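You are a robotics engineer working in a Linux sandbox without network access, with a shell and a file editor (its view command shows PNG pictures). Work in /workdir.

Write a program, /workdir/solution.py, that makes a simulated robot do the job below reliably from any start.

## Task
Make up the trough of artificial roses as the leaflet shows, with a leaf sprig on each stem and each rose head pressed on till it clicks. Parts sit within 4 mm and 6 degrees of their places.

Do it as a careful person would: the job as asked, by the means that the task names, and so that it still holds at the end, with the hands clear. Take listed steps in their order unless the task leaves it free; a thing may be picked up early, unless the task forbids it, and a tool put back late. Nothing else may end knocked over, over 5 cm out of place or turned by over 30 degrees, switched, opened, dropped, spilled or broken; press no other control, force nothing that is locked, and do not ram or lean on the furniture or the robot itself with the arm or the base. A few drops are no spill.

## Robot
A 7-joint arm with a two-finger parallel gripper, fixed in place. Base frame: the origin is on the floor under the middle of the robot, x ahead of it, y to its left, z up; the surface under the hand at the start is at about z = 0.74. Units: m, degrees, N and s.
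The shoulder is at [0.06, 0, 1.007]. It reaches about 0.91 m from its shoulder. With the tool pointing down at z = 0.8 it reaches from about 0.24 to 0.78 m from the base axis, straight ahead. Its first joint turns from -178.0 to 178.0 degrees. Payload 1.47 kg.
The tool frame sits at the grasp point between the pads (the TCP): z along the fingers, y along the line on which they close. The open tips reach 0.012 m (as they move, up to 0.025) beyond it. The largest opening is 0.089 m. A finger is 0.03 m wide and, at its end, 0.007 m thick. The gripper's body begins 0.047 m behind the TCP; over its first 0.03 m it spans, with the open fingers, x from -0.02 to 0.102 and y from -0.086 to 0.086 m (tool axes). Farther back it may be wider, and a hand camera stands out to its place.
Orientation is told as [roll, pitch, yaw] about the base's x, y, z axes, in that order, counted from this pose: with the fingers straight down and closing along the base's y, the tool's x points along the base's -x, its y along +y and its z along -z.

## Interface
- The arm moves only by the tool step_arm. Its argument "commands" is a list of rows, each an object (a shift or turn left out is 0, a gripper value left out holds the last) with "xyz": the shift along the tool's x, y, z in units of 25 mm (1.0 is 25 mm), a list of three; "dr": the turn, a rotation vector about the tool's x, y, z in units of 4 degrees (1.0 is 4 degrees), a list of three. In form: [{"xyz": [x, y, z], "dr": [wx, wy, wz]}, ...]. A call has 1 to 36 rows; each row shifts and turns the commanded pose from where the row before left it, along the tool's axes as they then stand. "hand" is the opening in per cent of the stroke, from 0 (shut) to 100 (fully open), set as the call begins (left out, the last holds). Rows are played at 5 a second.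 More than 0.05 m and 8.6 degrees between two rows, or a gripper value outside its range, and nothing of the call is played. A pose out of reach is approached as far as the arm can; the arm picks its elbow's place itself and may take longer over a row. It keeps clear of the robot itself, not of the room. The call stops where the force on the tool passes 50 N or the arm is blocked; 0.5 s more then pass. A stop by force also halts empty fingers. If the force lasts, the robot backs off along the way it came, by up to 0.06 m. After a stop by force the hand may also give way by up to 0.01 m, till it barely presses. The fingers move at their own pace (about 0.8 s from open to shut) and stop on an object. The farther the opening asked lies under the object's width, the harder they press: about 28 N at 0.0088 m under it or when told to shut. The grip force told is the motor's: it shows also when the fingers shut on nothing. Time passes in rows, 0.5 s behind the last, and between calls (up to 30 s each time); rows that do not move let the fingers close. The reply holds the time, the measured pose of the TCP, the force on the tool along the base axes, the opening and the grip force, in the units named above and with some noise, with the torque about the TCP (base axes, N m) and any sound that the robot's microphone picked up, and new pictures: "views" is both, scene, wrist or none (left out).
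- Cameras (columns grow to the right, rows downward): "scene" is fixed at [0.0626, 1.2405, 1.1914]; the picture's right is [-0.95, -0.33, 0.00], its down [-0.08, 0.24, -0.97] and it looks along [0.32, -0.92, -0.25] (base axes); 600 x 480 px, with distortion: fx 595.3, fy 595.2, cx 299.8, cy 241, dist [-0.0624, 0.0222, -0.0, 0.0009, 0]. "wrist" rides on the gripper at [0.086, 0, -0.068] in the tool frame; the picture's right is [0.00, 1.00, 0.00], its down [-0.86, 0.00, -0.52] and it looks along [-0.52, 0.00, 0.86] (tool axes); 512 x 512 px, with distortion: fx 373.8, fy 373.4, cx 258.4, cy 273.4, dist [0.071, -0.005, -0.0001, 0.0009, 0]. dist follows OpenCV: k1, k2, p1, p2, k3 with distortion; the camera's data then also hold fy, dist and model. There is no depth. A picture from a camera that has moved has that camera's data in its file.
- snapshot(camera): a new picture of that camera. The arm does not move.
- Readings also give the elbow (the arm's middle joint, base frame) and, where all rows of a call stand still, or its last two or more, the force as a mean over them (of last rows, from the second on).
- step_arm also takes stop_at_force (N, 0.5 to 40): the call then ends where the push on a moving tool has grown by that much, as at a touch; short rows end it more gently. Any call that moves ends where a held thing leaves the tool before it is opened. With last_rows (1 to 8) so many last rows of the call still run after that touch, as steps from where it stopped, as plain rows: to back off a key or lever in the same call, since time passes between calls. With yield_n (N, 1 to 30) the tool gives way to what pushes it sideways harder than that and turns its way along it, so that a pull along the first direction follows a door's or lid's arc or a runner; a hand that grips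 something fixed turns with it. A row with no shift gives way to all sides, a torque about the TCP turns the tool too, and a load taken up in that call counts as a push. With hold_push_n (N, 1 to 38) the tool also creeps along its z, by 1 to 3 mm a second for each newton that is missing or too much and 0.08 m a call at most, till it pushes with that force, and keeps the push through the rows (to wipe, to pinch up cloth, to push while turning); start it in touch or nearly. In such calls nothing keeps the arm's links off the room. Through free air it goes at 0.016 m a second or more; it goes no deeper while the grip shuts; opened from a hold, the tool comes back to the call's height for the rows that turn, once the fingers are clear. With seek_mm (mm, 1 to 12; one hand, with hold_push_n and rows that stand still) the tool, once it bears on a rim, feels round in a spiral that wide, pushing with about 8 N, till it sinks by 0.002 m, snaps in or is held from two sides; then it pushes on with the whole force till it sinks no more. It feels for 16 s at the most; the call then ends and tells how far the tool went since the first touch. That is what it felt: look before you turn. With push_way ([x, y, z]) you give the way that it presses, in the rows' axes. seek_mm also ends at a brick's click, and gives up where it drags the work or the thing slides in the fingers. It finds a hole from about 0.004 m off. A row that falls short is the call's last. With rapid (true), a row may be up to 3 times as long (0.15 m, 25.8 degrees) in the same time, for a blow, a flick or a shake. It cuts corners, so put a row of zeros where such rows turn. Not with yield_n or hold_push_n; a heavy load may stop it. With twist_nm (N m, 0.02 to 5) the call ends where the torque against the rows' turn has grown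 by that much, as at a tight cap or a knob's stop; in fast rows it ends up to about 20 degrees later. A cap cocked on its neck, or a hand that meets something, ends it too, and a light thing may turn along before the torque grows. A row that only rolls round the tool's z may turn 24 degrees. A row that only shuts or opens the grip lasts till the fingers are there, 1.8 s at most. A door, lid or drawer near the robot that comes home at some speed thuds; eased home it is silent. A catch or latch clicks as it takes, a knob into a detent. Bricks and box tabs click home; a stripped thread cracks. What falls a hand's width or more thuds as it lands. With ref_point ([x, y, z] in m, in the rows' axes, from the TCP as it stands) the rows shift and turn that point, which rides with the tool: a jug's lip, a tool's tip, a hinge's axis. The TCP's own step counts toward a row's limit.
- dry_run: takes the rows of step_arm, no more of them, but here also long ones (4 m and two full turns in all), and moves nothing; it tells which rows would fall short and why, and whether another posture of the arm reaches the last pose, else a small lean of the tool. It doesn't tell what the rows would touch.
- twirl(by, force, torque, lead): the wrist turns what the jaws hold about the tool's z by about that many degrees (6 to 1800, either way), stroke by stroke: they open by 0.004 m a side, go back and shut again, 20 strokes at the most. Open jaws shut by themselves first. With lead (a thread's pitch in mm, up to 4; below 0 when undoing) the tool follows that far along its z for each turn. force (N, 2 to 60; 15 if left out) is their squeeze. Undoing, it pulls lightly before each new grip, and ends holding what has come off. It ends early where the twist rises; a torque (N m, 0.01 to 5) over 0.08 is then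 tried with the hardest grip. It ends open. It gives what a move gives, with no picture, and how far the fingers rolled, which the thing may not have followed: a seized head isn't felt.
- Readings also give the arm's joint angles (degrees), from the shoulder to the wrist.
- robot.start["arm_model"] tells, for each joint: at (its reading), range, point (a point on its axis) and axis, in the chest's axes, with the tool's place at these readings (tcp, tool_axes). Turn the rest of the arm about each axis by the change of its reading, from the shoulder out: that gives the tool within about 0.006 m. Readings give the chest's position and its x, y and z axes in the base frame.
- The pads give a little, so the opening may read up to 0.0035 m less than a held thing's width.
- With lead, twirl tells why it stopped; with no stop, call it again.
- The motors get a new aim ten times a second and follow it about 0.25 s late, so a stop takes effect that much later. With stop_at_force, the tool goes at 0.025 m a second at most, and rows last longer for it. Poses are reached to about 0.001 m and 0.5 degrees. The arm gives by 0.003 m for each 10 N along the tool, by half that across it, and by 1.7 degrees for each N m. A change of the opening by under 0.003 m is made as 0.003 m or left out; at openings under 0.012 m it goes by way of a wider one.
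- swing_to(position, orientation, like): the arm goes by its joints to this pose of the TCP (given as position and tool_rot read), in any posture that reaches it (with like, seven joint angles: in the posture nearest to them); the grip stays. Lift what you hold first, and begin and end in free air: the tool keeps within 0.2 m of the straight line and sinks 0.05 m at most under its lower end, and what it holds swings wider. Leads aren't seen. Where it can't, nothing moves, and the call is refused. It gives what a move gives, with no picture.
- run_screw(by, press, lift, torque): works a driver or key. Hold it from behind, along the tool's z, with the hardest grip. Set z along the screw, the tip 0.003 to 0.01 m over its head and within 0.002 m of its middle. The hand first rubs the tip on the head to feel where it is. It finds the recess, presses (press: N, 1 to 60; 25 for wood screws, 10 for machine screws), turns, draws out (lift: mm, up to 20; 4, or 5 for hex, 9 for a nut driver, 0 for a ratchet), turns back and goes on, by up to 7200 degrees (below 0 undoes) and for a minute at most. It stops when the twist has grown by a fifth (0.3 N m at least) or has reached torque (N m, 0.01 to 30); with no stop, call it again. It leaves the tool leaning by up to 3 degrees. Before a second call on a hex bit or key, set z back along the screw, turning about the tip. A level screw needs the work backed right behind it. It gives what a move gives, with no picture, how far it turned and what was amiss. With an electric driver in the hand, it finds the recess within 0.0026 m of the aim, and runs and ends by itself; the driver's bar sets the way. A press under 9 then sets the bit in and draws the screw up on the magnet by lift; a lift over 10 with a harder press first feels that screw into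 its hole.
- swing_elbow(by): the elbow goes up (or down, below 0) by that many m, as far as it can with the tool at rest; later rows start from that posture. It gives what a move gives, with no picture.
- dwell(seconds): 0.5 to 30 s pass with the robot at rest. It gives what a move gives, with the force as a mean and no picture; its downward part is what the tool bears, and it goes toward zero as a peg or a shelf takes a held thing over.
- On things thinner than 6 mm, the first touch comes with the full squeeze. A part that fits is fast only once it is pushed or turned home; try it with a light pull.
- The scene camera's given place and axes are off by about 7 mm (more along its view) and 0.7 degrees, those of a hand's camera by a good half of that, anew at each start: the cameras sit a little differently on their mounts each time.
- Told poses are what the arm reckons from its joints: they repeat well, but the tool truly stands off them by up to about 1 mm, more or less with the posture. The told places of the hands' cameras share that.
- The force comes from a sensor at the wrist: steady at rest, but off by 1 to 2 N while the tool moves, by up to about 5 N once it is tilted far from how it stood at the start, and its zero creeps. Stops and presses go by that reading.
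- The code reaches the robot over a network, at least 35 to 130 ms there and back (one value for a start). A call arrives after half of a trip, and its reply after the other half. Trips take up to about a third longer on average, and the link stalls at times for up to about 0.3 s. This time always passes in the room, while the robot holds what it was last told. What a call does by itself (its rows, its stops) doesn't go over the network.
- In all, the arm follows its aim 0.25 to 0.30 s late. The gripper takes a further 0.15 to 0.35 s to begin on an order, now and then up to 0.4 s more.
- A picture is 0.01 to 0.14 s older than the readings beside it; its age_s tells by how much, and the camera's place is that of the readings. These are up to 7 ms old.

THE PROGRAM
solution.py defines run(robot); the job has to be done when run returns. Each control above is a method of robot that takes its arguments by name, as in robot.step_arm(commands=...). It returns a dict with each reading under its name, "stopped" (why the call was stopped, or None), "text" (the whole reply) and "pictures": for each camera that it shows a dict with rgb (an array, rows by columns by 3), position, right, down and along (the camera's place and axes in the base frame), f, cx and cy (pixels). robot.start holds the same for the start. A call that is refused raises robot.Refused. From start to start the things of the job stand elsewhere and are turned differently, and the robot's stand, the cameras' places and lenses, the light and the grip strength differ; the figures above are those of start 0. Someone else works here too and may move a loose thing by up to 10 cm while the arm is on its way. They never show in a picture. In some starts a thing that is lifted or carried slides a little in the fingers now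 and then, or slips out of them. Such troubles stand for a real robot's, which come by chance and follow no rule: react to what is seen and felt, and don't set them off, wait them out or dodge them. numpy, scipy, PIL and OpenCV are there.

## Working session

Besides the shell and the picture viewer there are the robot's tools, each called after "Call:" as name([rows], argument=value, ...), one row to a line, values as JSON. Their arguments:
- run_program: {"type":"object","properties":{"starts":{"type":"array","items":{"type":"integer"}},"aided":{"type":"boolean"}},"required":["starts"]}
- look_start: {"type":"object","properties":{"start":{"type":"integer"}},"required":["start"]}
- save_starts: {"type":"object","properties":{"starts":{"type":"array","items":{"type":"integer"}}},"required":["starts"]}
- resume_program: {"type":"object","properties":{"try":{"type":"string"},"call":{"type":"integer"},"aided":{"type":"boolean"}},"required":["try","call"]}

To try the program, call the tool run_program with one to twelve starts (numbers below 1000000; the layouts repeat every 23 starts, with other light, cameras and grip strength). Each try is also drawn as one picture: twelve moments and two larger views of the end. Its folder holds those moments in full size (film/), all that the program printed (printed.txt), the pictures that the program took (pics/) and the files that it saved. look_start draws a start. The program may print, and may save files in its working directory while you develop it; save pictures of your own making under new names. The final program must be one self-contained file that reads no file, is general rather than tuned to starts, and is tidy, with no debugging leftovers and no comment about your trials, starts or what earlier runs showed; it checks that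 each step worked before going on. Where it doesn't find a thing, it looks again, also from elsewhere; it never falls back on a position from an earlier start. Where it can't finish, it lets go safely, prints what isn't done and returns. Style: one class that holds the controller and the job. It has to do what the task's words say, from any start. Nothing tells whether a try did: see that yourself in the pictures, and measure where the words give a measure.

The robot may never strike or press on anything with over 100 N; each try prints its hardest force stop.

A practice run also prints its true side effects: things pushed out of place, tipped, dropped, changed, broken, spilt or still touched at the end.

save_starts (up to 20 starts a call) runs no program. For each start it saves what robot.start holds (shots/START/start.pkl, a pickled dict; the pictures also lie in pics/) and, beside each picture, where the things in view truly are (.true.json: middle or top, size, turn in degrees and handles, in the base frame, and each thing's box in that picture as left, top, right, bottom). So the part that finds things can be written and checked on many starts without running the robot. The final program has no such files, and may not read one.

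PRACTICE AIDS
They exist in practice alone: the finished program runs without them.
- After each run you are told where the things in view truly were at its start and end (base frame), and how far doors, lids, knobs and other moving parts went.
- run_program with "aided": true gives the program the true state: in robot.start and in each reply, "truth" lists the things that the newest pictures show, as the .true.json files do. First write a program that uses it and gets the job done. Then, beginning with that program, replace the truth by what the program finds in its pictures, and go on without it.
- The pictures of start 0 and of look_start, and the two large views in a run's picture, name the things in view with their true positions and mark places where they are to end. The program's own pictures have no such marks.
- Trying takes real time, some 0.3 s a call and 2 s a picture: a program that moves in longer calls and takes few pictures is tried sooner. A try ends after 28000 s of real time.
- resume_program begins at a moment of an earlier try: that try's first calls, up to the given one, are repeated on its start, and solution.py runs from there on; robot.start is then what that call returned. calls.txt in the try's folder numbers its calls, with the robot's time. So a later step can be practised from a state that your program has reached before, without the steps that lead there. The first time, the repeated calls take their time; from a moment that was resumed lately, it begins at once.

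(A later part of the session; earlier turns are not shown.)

```bash
cd /workdir; ls; ls dev/src; wc -l dev/rose.py; cat dev/flags.py
```

```text
dev
pics
runs
shots
solution.py
start0
00_head.py
10_arm.py
20_move.py
30_cam.py
40_trough.py
50_fit.py
60_scene.py
65_find.py
68_map.py
70_plan.py
75_look.py
80_job.py
1659 dev/rose.py
DROPS={}
NOPRESS=()
```

```bash
cd /workdir/dev; cat src/00_head.py src/10_arm.py src/20_move.py
```

```text
"""Makes up the trough of artificial roses: stems, then leaf sprigs, then rose heads."""
from collections import Counter
from types import SimpleNamespace as Bag

import cv2
import numpy as np
from scipy import ndimage, optimize, spatial
from scipy.sparse import csgraph
from scipy.spatial.transform import Rotation

UP = np.array([0.0, 0.0, 1.0])
TOOL_DOWN = np.diag([-1.0, 1.0, -1.0])
TABLE = 0.74
UNSEEN_TOP = 1.02
STROKE = 0.089
FOAM = 0.811
RIM = 0.814
TROUGH_HALF = np.array([0.1675, 0.04])
PITCH = 0.07
RING = 0.008
LEAFLET = {"stem": ("short", "medium", "long", "medium", "short"), "sprig": ("leaf",) * 5,
           "head": ("white", "pink", "purple", "pink", "white")}
NEXT = {"stem": "sprig", "sprig": "head", "head": None}
STEM_LENGTHS = {"short": 0.135, "medium": 0.16, "long": 0.185}
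COLLAR = 0.058
SOCKET_FLOOR = 0.774
STAND_FLOOR, STAND_TOP = 0.746, 0.768
LYING = 64
WIDTHS = {"stem": 0.0059, "sprig": 0.014, "head": 0.041}
OPENINGS = {"stem": 0.02, "sprig": 0.025, "head": 0.054}
DEPTHS = {"stem": FOAM - SOCKET_FLOOR, "sprig": COLLAR, "head": 0.012}
# For a held part: how freely it is fitted (m, rad), and along which of these six it may have slid how far.
SLIDES = {"stem": ((0.0012, 0.0003, 0.0005, 0.003, 0.03, 0.001), 4, np.arange(-0.45, 0.46, 0.06)),
          "sprig": ((0.0003, 0.0003, 0.002, 0.003, 0.03, 0.1), 5, (-0.25, 0.25)),
          "head": ((0.0012, 0.0003, 0.003, 0.003, 0.02, 0.001), 2, (-0.008, 0.008))}
SURVEYS = ((range(-60, 61, 15), (0.48, 0.58, 0.68)), (range(-58, 60, 13), (0.41, 0.52, 0.63, 0.74)))
WIDEST_BEARING = 112
FIRM_PUSH = 26
STANDOFF = 0.06
HOVER = 0.022
CARD_WIDTH, CARD_HEIGHT, CARD_LEAN = 0.42, 0.305, 60


def unit(v):
    v = np.asarray(v, float)
    return v / np.maximum(np.linalg.norm(v, axis=-1, keepdims=True), 1e-12)


def level(degrees):
    """The level unit vector with this bearing."""
    a = np.radians(degrees)
    return np.array([np.cos(a), np.sin(a), 0.0])


def bearing(v):
    return np.degrees(np.arctan2(v[1], v[0]))


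def wrap(degrees, period=360.0):
    return (degrees + period / 2) % period - period / 2


def angle(a, b):
    return np.degrees(np.arccos(np.clip(unit(a) @ unit(b), -1, 1)))


def turn(axis, degrees):
    return Rotation.from_rotvec(unit(axis) * np.radians(degrees)).as_matrix()


def axes(z, x=None):
    """The rotation with this z whose x lies as near to the given x as it can."""
    z = unit(z)
    x = np.eye(3)[np.argmin(np.abs(z))] if x is None else np.asarray(x, float)
    x = unit(x - z * (x @ z))
    return np.column_stack([x, np.cross(z, x), z])


def pose(rot=np.eye(3), at=(0.0, 0.0, 0.0)):
    out = np.eye(4)
    out[:3, :3], out[:3, 3] = rot, at
    return out


def shifted(frame, by):
    return pose(frame[:3, :3], frame[:3, 3] + by)


def drawn_back(tool, by=STANDOFF):
    return shifted(tool, -by * tool[:3, 2])


def nudged(frame, twist):
    """The frame shifted and turned (a rotation vector) along its own axes."""
    return frame @ pose(Rotation.from_rotvec(twist[3:6]).as_matrix(), twist[:3])


def inverse(frame):
    return pose(frame[:3, :3].T, -frame[:3, :3].T @ frame[:3, 3])


def apply(frame, points):
    return np.asarray(points, float) @ frame[:3, :3].T + frame[:3, 3]


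def apply_all(frames, point):
    return frames[:, :3, :3] @ point + frames[:, :3, 3]


def gap(a, b):
    """The distance (m) and the angle (degrees) between two frames."""
    cosine = (np.trace(a[:3, :3].T @ b[:3, :3]) - 1) / 2
    return np.linalg.norm(a[:3, 3] - b[:3, 3]), np.degrees(np.arccos(np.clip(cosine, -1, 1)))


def between(a, b, count):
    """Frames along the straight way from a to b, without a."""
    vector = Rotation.from_matrix(a[:3, :3].T @ b[:3, :3]).as_rotvec()
    return [pose(a[:3, :3] @ Rotation.from_rotvec(vector * t).as_matrix(), a[:3, 3] + t * (b[:3, 3] - a[:3, 3]))
            for t in np.arange(1, count + 1) / count]


def lathe(*profile):
    """Points on the rings (radius, height) of a turned shape."""
    ring = np.array([level(a) for a in range(0, 360, 15)])
    return np.vstack([radius * ring + height * UP for radius, height in profile])


def new_part(kind, variant, frame, floor=TABLE, borne=0.0):
    """A part with its convex pieces (what it looks like) and its balls (the room it takes), from its foot up."""
    if kind == "stem":
        length = STEM_LENGTHS[variant]
        collar = length - COLLAR
        pieces = [("plant", lathe((0.002, 0), (0.0029, 0.002), (0.0029, length - 0.002), (0.002, length))),
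                  ("plant", lathe((0.003, collar - 0.005), (0.0052, collar - 0.001), (0.0052, collar)))]
        balls = [(0, 0, z, 0.004) for z in np.linspace(0.004, length - 0.004, 24)]
    elif kind == "sprig":
        length = 0.02
        leaf = np.array([(0.007, 0.002, 0.005), (0.0095, 0.0068, 0.0065), (0.014, 0.0105, 0.008), (0.021, 0.012, 0.0098),
                         (0.028, 0.0105, 0.0103), (0.035, 0.0065, 0.0098), (0.043, 0.0, 0.0087)])
        leaf = np.vstack([leaf, leaf * [1, -1, 1]])
        pieces = [("plant", lathe((0.0055, 0), (0.0069, 0.0015), (0.0069, length))), ("plant", leaf),
                  ("plant", leaf * [-1, 1, 1]), ("bore", lathe((0.0037, 0))), ("bore", lathe((0.0037, length)))]
        balls = [(0, 0, 0.007, 0.008), (0, 0, 0.013, 0.008)] + [
            (side * x, y, 0.009, 0.006) for side in (-1, 1)
            for x, y in ((0.016, 0.006), (0.016, -0.006), (0.027, 0.005), (0.027, -0.005), (0.037, 0))]
    else:
        length = 0.044
        pieces = [("plant", lathe((0.0053, 0), (0.0053, 0.009))), ("plant", lathe((0.0053, 0.009), (0.009, 0.0163))),
                  ("pale" if variant == "white" else "petal",
                   lathe((0.009, 0.0152), (0.0153, 0.0192), (0.0184, 0.024), (0.0204, 0.031), (0.0214, 0.038),
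                         (0.02, 0.0415), (0.014, 0.044)))]
        balls = [(0, 0, 0.006, 0.007), (0, 0, 0.026, 0.018)] + [(*(0.01 * level(a))[:2], 0.033, 0.012) for a in range(0, 360, 60)]
    return Bag(kind=kind, variant=variant, name=f"{variant} {kind}", length=length, pieces=pieces,
               balls=np.array(balls), frame=frame, floor=floor, borne=borne, socket=None)


def moved(part, frame, **changes):
    return Bag(**{**vars(part), "frame": frame, **changes})


def middle(part):
    return apply(part.frame, UP * part.length * (0.7 if part.kind == "head" else 0.5))


class RoseTrough:
    """The robot's controller, its eyes and the job."""

    def __init__(self, robot):
        self.robot = robot
        model, chest = robot.start["arm_model"], np.array(robot.start["chest position"])
        self.model_angles = np.array(model["at"])
        self.model_points = np.array(model["point"]) + chest
        self.model_axes = unit(model["axis"])
        tool_axes = Rotation.from_matrix(np.array(model["tool_axes"]).T).as_matrix()
        self.model_tool = pose(tool_axes, np.array(model["tcp"]) + chest)
        self.limits = np.array(model["range"])
        self.shoulder = self.model_points[0]
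        self.trough, self.table, self.held, self.clicked = None, None, None, False
        self.read(robot.start)
        self.aim = self.tool
        self.mount = inverse(self.tool) @ self.told_camera(robot.start["pictures"]["wrist"])
        self.camera_error = np.eye(4)
        self.balance = np.ones(3, np.float32)
        self.random = np.random.default_rng(0)
        self.loose, self.placed, self.fastened = [], [], set()
        self.scenery, self.ground = -9 * UP[None], UNSEEN_TOP
        self.stale, self.surveys, self.setbacks = True, 0, []
        self.way_out, self.opening = None, self.width
        self.watch()

    # ---------------------------------------------------------------- the arm's model

    def chain(self, q):
        """The joints' points and axes and the tool's frame for each row of joint angles."""
        delta = np.radians(np.atleast_2d(q) - self.model_angles)
        count = len(delta)
        rot, at = np.tile(np.eye(3), (count, 1, 1)), np.zeros((count, 3))
        points, directions = np.empty((count, 7, 3)), np.empty((count, 7, 3))
        for j, (axis, point) in enumerate(zip(self.model_axes, self.model_points)):
            points[:, j], directions[:, j] = rot @ point + at, rot @ axis
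            skew = np.cross(np.eye(3), axis)
            step = (np.eye(3) + np.sin(delta[:, j])[:, None, None] * skew
                    + (1 - np.cos(delta[:, j]))[:, None, None] * (skew @ skew))
            rot = rot @ step
            at = points[:, j] - rot @ point
        tools = np.tile(np.eye(4), (count, 1, 1))
        tools[:, :3, :3], tools[:, :3, 3] = rot @ self.model_tool[:3, :3], rot @ self.model_tool[:3, 3] + at
        return points, directions, tools

    def solve(self, targets, seed=None):
        """Joint angles, elbow up, for each target, and whether they reach it well within the joints' ranges."""
        targets = np.reshape(targets, (-1, 4, 4))
        if seed is None:
            wrist = targets[:, :3, 3] - 0.25 * targets[:, :3, 2] - self.shoulder
            q = np.tile([0.0, 10.0, 0.0, 100.0, 0.0, 60.0, 0.0], (len(targets), 1))
            q[:, 0] = np.degrees(np.arctan2(wrist[:, 1], wrist[:, 0]))
            own = np.swapaxes(self.chain(q)[2][:, :3, :3], 1, 2) @ targets[:, :3, :3]
            q[:, 6] = np.degrees(np.arctan2(own[:, 1, 0] - own[:, 0, 1], own[:, 0, 0] + own[:, 1, 1]))
        else:
            q = np.array(np.broadcast_to(seed, (len(targets), 7)), float)
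        free = [0, 1, 3, 4, 5, 6]
        busy, miss = np.arange(len(q)), np.ones(len(q))
        for _ in range(40):
            points, directions, tools = self.chain(q[busy])
            goal = targets[busy]
            spin = Rotation.from_matrix(goal[:, :3, :3] @ np.swapaxes(tools[:, :3, :3], 1, 2)).as_rotvec()
            error = np.hstack([goal[:, :3, 3] - tools[:, :3, 3], 0.3 * spin])
            miss[busy] = np.linalg.norm(error, axis=1)
            jacobian = np.concatenate([np.cross(directions, tools[:, None, :3, 3] - points), 0.3 * directions], 2)[:, free]
            normal = jacobian @ np.swapaxes(jacobian, 1, 2) + (1e-5 + 0.02 * miss[busy])[:, None, None] * np.eye(6)
            step = np.degrees(np.linalg.solve(normal, jacobian @ error[..., None])[..., 0])
            q[busy[:, None], free] += step / np.maximum(1, np.abs(step).max(1, keepdims=True) / 25)
            q[:, 3] = np.maximum(q[:, 3], 20.0)
            busy = busy[miss[busy] > 1e-4]
            if not len(busy):
                break
        if seed is None:
            q[:, 6] = wrap(q[:, 6])
        inside = np.all((q > self.limits[:, 0] + 5) & (q < self.limits[:, 1] - 5), axis=1)
        return q, (miss < 3e-4) & inside & (q[:, 3] > 26)

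    # ---------------------------------------------------------------- moving

    def read(self, reply):
        """Takes in the readings; a part that has left the fingers is a setback."""
        rot = Rotation.from_euler("xyz", reply["tool_rot"], degrees=True).as_matrix() @ TOOL_DOWN
        self.tool = pose(rot, reply["position"])
        self.q = np.array(reply["joint angles"], float)
        self.width = reply["grip_width"]
        self.force = np.array(reply["wrist_force"])
        self.clicked = self.clicked or any(word in reply["text"].partition("heard")[2] for word in ("snap", "click"))
        stopped = reply["stopped"]
        if stopped:
            self.aim = self.tool
        if self.held and ("left the tool" in (stopped or "") or self.width < 0.3 * WIDTHS[self.held.kind]):
            name, self.held = self.held.name, None
            raise RuntimeError(f"the {name} slipped out of the fingers")
        return stopped

    def play(self, frames, **options):
        """Sends the tool through these frames, one row each where a row goes that far. Returns why it stopped, or None."""
        frames = [frame for a, b in zip([self.aim, *frames], frames)
                  for frame in between(a, b, int(np.max(np.divide(gap(a, b), (0.045, 8)))) + 1)]
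        for first in range(0, len(frames), 36):
            rows = []
            for frame in frames[first:first + 36]:
                step = inverse(self.aim) @ frame
                spin = np.degrees(Rotation.from_matrix(step[:3, :3]).as_rotvec())
                rows.append({"xyz": (step[:3, 3] / 0.025).tolist(), "dr": (spin / 4).tolist()})
                self.aim = frame
            stopped = self.read(self.robot.step_arm(commands=rows, **options))
            if stopped:
                return stopped
        return None

    def go(self, frames, **options):
        """Plays frames that nothing should stop."""
        stopped = self.play(frames, **options)
        if stopped:
            raise RuntimeError(stopped)

    def line(self, target, pace=0.025, **options):
        distance, degrees = gap(self.aim, target)
        self.go(between(self.aim, target, int(max(distance / pace, degrees / 7)) + 1), **options)

    def settle(self, target):
        """Goes straight to the target and takes out what the arm falls short of it."""
        self.line(target, 0.015)
        if gap(self.tool, target)[0] > 0.0004:
            self.go([shifted(self.aim, target[:3, 3] - self.tool[:3, 3])])

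    def trace(self, a, b):
        """Leads the tool, row by row, along the way it takes between these joint angles."""
        tools = self.chain(np.linspace(a, b, 30))[2]
        length, degrees = np.sum([gap(*pair) for pair in zip(tools, tools[1:])], 0)
        self.go(list(self.chain(np.linspace(a, b, int(max(length / 0.025, degrees / 7)) + 2)[1:])[2]))

    def swing(self, a, b):
        """Goes by the joints from the one posture to the other, or else by rows."""
        target = self.chain(b)[2][0]
        rpy = Rotation.from_matrix(target[:3, :3] @ TOOL_DOWN).as_euler("xyz", degrees=True)
        try:
            reply = self.robot.swing_to(position=target[:3, 3].tolist(), orientation=rpy.tolist(), like=b.tolist())
        except self.robot.Refused:
            self.trace(a, b)
            return
        self.aim = target
        if self.read(reply):
            raise RuntimeError(reply["stopped"])

    def grip(self, width):
        self.opening = width or self.opening
        self.play([self.aim], hand=float(np.clip(100 * width / STROKE, 0, 100)))
```

```bash
cd /workdir/dev; cat src/70_plan.py src/75_look.py
```

```text
    # ---------------------------------------------------------------- keeping clear

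    def hand_balls(self, width):
        """Balls (x, y, z, radius) that take up the hand's room at this opening."""
        y, z = self.knuckle(width)
        pad, tip = width / 2, z + 0.061
        corner = 0.035 - 0.091j + (y - 0.035 + (z + 0.091) * 1j) * (0.0435 + 0.018j) / (0.0355 + 0.042j)
        finger = [(x, pad + 0.0035, tip - back, 0.004) for x in (-0.011, -0.004, 0.004, 0.011) for back in (0.004, 0.012)]
        finger += [(x, pad + out, tip, 0.0) for x in (-0.015, 0.015) for out in (0.0, 0.007)]
        finger += [(x, pad + 0.007, tip - back, 0.009) for x in (-0.008, 0.008) for back in (0.024, 0.038)]
        finger += [(0, pad + 0.014, tip - 0.052, 0.016), (0, y, z, 0.015), (0, corner.real, corner.imag, 0.014),
                   (0, corner.real / 2 + 0.0175, corner.imag / 2 - 0.0455, 0.018), (0, 0.028, -0.068, 0.026),
                   (0, 0.016, -0.105, 0.042), (0, 0.01, -0.14, 0.044)]
        body = [(0, 0, -0.068, 0.026), (0.089, 0, -0.074, 0.028), (0.062, 0, -0.098, 0.018), (-0.052, 0, -0.105, 0.03),
                (0, 0, -0.18, 0.054), (0, 0, -0.22, 0.054), (0, 0, -0.26, 0.056)]
        return np.vstack([finger, np.array(finger) * [1, -1, 1, 1], body])

    @staticmethod
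    def balls_of(part):
        return np.c_[apply(part.frame, part.balls[:, :3]), part.balls[:, 3]]

    def watch(self, *apart):
        """Gathers what the arm has to keep clear of: everything known but these parts."""
        points = [self.scenery]
        if self.trough is not None:
            x, y = (np.linspace(-half, half, int(half / 0.0025)) for half in TROUGH_HALF)
            foam = np.array([(a, b, 0) for a in x for b in y])
            walls = foam[np.any(np.abs(foam[:, :2]) > TROUGH_HALF - 0.006, 1)]
            points += [apply(self.trough, foam)] + [apply(self.trough, walls + UP * (z - FOAM)) for z in np.arange(RIM, TABLE, -0.005)]
        globe = unit(np.random.default_rng(0).normal(size=(80, 3)))
        for part in self.loose + self.placed:
            if not any(part is other for other in apart):
                points += [ball[:3] + ball[3] * globe[:int(ball[3] * 4500)] for ball in self.balls_of(part)]
        self.obstacles = spatial.cKDTree(np.vstack(points))

    def clearance(self, q, width, held=None):
        """For each row of joint angles, the least gap between the arm, with what it holds, and all else."""
        joints, directions, tools = self.chain(q)
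        balls = self.hand_balls(width) if held is None else np.vstack([self.hand_balls(width), self.balls_of(held)])
        forearm = joints[:, None, 4] - directions[:, None, 4] * np.arange(5)[:, None] * 0.06
        centres = np.hstack([np.swapaxes(tools[:, :3, :3] @ balls[:, :3].T + tools[:, :3, 3:], 1, 2), forearm])
        radii = np.r_[balls[:, 3], np.full(5, 0.075)]
        gaps = centres[..., 2] - self.ground
        for group, reach in ((radii < 0.02, 0.04), (radii >= 0.02, 0.1)):
            gaps[:, group] = np.minimum(gaps[:, group], self.obstacles.query(centres[:, group], distance_upper_bound=reach)[0])
        from_column = np.linalg.norm((centres - self.shoulder)[:, :-3, :2], axis=2) - 0.085
        return np.minimum(np.min(gaps - radii, 1), np.min(from_column - radii[:-3], 1)).clip(max=0.02)

    def inland(self, points):
        """How far inside the table's edge these points lie."""
        return -np.max(points[..., :2] @ self.table[:, :2].T + self.table[:, 2], -1)

    def route(self, goal):
        """Joint angles that lead clear of everything to the goal; a held part stays low and over the table."""
        start, levers = self.q, np.array([0.7, 0.7, 0.3, 0.6, 0.3, 0.35, 0.12])
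        count = 260
        share = np.clip(self.random.uniform(-0.4, 1.4, (count, 1)) + self.random.normal(0, 0.25, (count, 1)) * (np.arange(7) > 3), 0, 1)
        seeds = start + share * (goal - start)
        tools = self.chain(seeds)[2]
        tools[:, :2, 3] += self.random.normal(0, 1, (count, 2)) * self.random.choice([0.005, 0.04, 0.1], (count, 1))
        tools[:, 2, 3] += self.random.uniform(0, 1, count) ** 1.5 * np.maximum(1.16 - tools[:, 2, 3], 0.06)
        vias, reached = self.solve(tools, seeds)
        nodes = np.vstack([start, goal, vias[reached]])
        room = self.clearance(nodes, self.width, self.held)
        useful = (room > 0.014) | (np.arange(len(nodes)) < 2)
        nodes, room = nodes[useful], room[useful]
        burden = np.ones(len(nodes))
        if self.held:
            centres = apply_all(self.chain(nodes)[2], middle(self.held))
            burden += 8 * (centres[:, 2] - TABLE) + 60 * np.maximum(0, 0.08 - self.inland(centres))
        lengths = np.linalg.norm(np.radians(nodes[:, None] - nodes) * levers, axis=2)
        costs = lengths * (burden[:, None] + burden) / 2 + 0.06
        clear = set()
        for _ in range(600):
            total, before = csgraph.dijkstra(costs, indices=0, return_predecessors=True)
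            if not np.isfinite(total[1]):
                break
            way = [1]
            while way[0]:
                way.insert(0, before[way[0]])
            for a, b in zip(way, way[1:]):
                if (a, b) not in clear:
                    run = np.linspace(0, lengths[a, b], int(lengths[a, b] / 0.01) + 3)
                    needed = np.minimum(np.minimum(room[a] + 0.1 * run, room[b] + 0.1 * run[::-1]) - 0.002, 0.012)
                    if np.any(self.clearance(np.linspace(nodes[a], nodes[b], len(run)), self.width, self.held) < needed):
                        costs[a, b] = costs[b, a] = 0
                        break
                    clear.add((a, b))
            else:
                return nodes[way]
        return None

    def travel(self, target, like=None):
        """Brings the tool to the target by a clear way."""
        goal, reached = self.solve(target, like)
        way = next((way for way in (self.route(goal[0]) for _ in range(3)) if way is not None), None) if reached[0] else None
        if way is None:
            raise RuntimeError("there is no clear way")
        for a, b in zip(way, way[1:]):
            if self.held:
                self.trace(a, b)
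            else:
                length = np.linalg.norm(np.diff(self.chain(np.linspace(a, b, 30))[2][:, :3, 3], axis=0), axis=1).sum()
                stops = np.linspace(a, b, int(max(length / 0.3, np.abs(b - a).max() / 100)) + 2)
                for leg in zip(stops, stops[1:]):
                    self.swing(*leg)

    def nearby(self, target, margin=0.006):
        """Whether the tool can go straight to the target."""
        q, reached = self.solve(between(self.aim, target, int(gap(self.aim, target)[0] / 0.012) + 1), self.q)
        margin = min(margin, self.clearance(self.q, self.width, self.held)[0] - 0.002)
        return reached.all() and self.clearance(q, self.width, self.held).min() > margin

    # ---------------------------------------------------------------- choosing grips

    def grips(self, part):
        """Ways to hold the part, best first: a cost and the tool's frame in the part's, to be turned about the part's axis."""
        tip = self.knuckle(WIDTHS[part.kind])[1] + 0.061
        heights = {"stem": part.length - np.array([0.018, 0.04, 0.082, 0.115]), "sprig": [0.016, 0.0035], "head": [0.036, 0.032]}[part.kind]
        spots = ((0, 0.016, 0.0), (0, 0.009, 0.5), (0.008, 0.007, 1.0), (0, 0.0045, 2.0), (0.011, 0.004, 3.0), (0, 0.003, 4.0))
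        found = []
        for rank, height in enumerate(heights):
            for tilt in (0, 10, 20, 30, 40, 50, 60, 75, 90, 105, 120, 130, 140, 150):
                for side in {1, -1 if tilt else 1}:
                    rot = turn([0, 1, 0], side * tilt) @ np.diag([1.0, -1, -1])
                    for across, back, cost in spots:
                        for x in {across, -across}:
                            frame = pose(rot, UP * height - rot @ [x, 0, tip - back])
                            corners = apply(frame, [(-0.015, 0, tip), (0.015, 0, tip)])[:, 2]
                            if part.kind == "stem":
                                fits = tilt <= 90 and (rank == 0 or tilt >= 50)
                            elif part.kind == "sprig":
                                fits = tilt <= 90 and corners.min() > 0.0098 if rank == 0 else tilt >= 90 and corners.max() < 0.009
                            else:
                                fits = back > 0.005
                            if fits:
                                found.append((tilt / 15 + cost + rank + 0.3 * (side < 0), frame))
        return sorted(found, key=lambda entry: entry[0])

    def judge(self, tools, shifts, width):
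        """The cost (inf where it can't be done) and joint angles of each tool frame, passed through with these shifts."""
        q, reached = self.solve(tools)
        cost, room = np.full(len(tools), np.inf), np.full(len(tools), 0.02)
        alive = np.flatnonzero(reached & (np.abs(q[:, 6]) < 163) & (q[:, 5] > -75) & (q[:, 3] < 162))
        for shift in [np.zeros(3), *shifts]:
            moved = tools.copy()
            moved[:, :3, 3] += shift
            if len(alive):
                there, reached = self.solve(moved[alive], q[alive])
                room[alive] = np.minimum(room[alive], self.clearance(there, width))
                alive = alive[reached & (room[alive] > 0.0004) & (np.abs(there - q[alive]).max(1) < 60)]
        strain = np.maximum(0, 42 - q[:, 3]) / 8 + np.maximum(0, 20 - np.abs(q[:, 5])) / 15 + np.abs(q[:, 6] / 150) ** 3
        cost[alive] = (strain + 6 * np.maximum(0, 1 - room / 0.008) ** 2)[alive]
        return cost, q

    @staticmethod
    def lift_of(part):
        """The shift that takes a loose part off what it rests on."""
        return (part.frame[:3, 2] if part.frame[2, 2] > 0.8 else UP) * (0.04 if part.socket is None else 0.0)

    def pick_costs(self, part, grips):
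        self.watch(part, self.part_at("stem", part.socket))
        tools = part.frame @ grips
        back, lift = -STANDOFF * tools[:, :3, 2], self.lift_of(part)
        return self.judge(tools, [back / 3, back * 2 / 3, back, lift / 2, lift], OPENINGS[part.kind])

    def place_costs(self, part, grip, goal):
        tools = goal.frames @ grip
        back, rise = -STANDOFF * tools[:, :3, 2], UP * goal.rise
        cost, q = self.judge(tools, [rise / 2, rise, back / 2, back], OPENINGS[part.kind])
        return cost + goal.costs, q

    def plan(self, part, goal):
        """The best grip for taking the part from where it lies to the goal, or None; setbacks make it vary."""
        spins = np.array([pose(turn(UP, a)) for a in range(0, 360, 15)])
        best = Bag(cost=np.inf)
        for cost, grip in self.grips(part):
            if cost >= best.cost:
                break
            picks, q = self.pick_costs(part, spins @ grip)
            picks += self.random.uniform(0, len(self.setbacks), len(picks))
            if part.kind == "sprig":
                picks += 1.5 * np.abs(spins[:, 1, 0])
            self.watch(part, goal.stem)
            for k in np.argsort(picks)[:None if part.kind == "sprig" else 1]:
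                if cost + picks[k] < best.cost:
                    turned = spins[k] @ grip if part.kind == "sprig" else grip
                    total = cost + picks[k] + self.place_costs(part, turned, goal)[0].min()
                    if total < best.cost:
                        best = Bag(cost=total, part=part, goal=goal, grip=spins[k] @ grip, q=q[k])
        return best if np.isfinite(best.cost) else None

    # ---------------------------------------------------------------- looking about

    def look_from(self, targets):
        """Views from those of these tool frames that can be reached."""
        views = []
        for target in targets:
            distance, degrees = gap(self.aim, target)
            if degrees < 40 and self.nearby(target):
                if self.play(between(self.aim, target, int(max(distance / (0.025 if self.held else 0.04), degrees / 7)) + 1)):
                    continue
            else:
                q, reached = self.solve(target)
                if not reached[0] or self.clearance(q, self.width, self.held)[0] < 0.012:
                    continue
                self.travel(target)
            views.append(self.look())
        return views

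    def overhead(self, azimuth, radius):
        """The tool's frame that has the camera look straight down from there; close to the robot it is turned sideways."""
        eye = (self.shoulder + radius * level(azimuth)) * [1, 1, 0] + UP * 1.2
        return self.eye_pose(eye, eye - UP, level(azimuth + 90 * (radius < 0.47)))

    def look_at_trough(self):
        """Views of the trough from above."""
        self.watch()
        places = self.sockets_of(self.trough)[::2] - self.shoulder
        radii = np.clip(np.linalg.norm(places[:, :2], axis=1) + [[0.0], [-0.11]], [[0.44], [0.36]], [[0.74], [0.63]])
        stations = sorted(zip(radii.flat, [bearing(place) for place in places] * 2), reverse=True)
        return self.look_from([self.overhead(azimuth, radius) for radius, azimuth in stations])

    def follow_trough(self, views, calibrate=False):
        """Sets where the trough stands now, though it may have been moved."""
        found = self.find_trough(views)
        if found is not None:
            self.move_trough(found @ pose(turn(UP, 180 * (found[:3, 0] @ self.trough[:3, 0] < 0))))
        if not self.fit_trough(views, calibrate):
            raise RuntimeError("the trough is out of sight")

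    def seek_trough(self):
        """Looks for the trough, beginning where the room's camera shows green and pink things."""
        room = self.view_of(self.robot.snapshot(camera="scene")["pictures"]["scene"])
        spots = self.on_level(room, np.vstack([np.argwhere(room.pale < 128)[:, ::-1], [0, 0]]), TABLE + 0.03) - self.shoulder
        spots = spots[np.linalg.norm(spots[:, :2], axis=1) < 0.9]
        first = bearing(np.median(spots, 0) if len(spots) else self.tool[:3, 3] - self.shoulder)
        views = []
        for aside in (0, 20, -20, -45, 45, 70, -70):
            azimuth = np.clip(first + aside, -WIDEST_BEARING, WIDEST_BEARING)
            views += self.look_from([self.overhead(azimuth, radius) for radius in (0.52, 0.62)])
            self.set_balance(views)
            self.trough = self.find_trough(views)
            if self.trough is not None:
                return views
        raise RuntimeError("the trough is nowhere to be seen")

    def survey(self):
        """Looks the whole work place over from above, from other places each time."""
        self.watch()
        self.grip(0.07)
        first = self.table is None
        extra = self.seek_trough() if first else []
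        centre = bearing(self.trough[:3, 3] - self.shoulder)
        asides, radii = SURVEYS[self.surveys % 2]
        self.surveys += 1
        views = self.look_from([self.overhead(centre + aside, radius) for k, radius in enumerate(radii[::-1])
                                for aside in asides[::(-1) ** k] if abs(centre + aside) < WIDEST_BEARING])
        if first:
            above = (self.shoulder + 0.52 * level(centre)) * [1, 1, 0] + UP * 1.08
            extra += self.look_from([pose(axes(-UP, level(centre + yaw)), above) for yaw in (-150, -90, -30, 30, 90, 150)])
            self.set_balance(views + extra)
        self.follow_trough(views + extra, calibrate=first)
        return views

    def look_around(self, point):
        """Views of the point from here and from three places close by, with the tool turned as it is."""
        home, views = self.aim, [self.look()]
        eye = views[0].frame
        distance = max(0.165, apply(inverse(eye), point)[2] + 0.015)
        for across, down in ((-0.045, -0.015), (0, -0.06), (0.045, -0.015)):
            for back, up in ((0, 0), (0, 0.03), (0.04, 0), (0.04, 0.05), (0, 0.08), (0.07, 0.09)):
                target = shifted(home, point - apply(eye, [across, down, distance + back]) + UP * up)
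                if self.nearby(target):
                    self.line(target)
                    views.append(self.look())
                    break
        return views

    def return_to(self, target):
        if self.nearby(target):
            self.line(target)
        else:
            self.travel(target, self.q)
```

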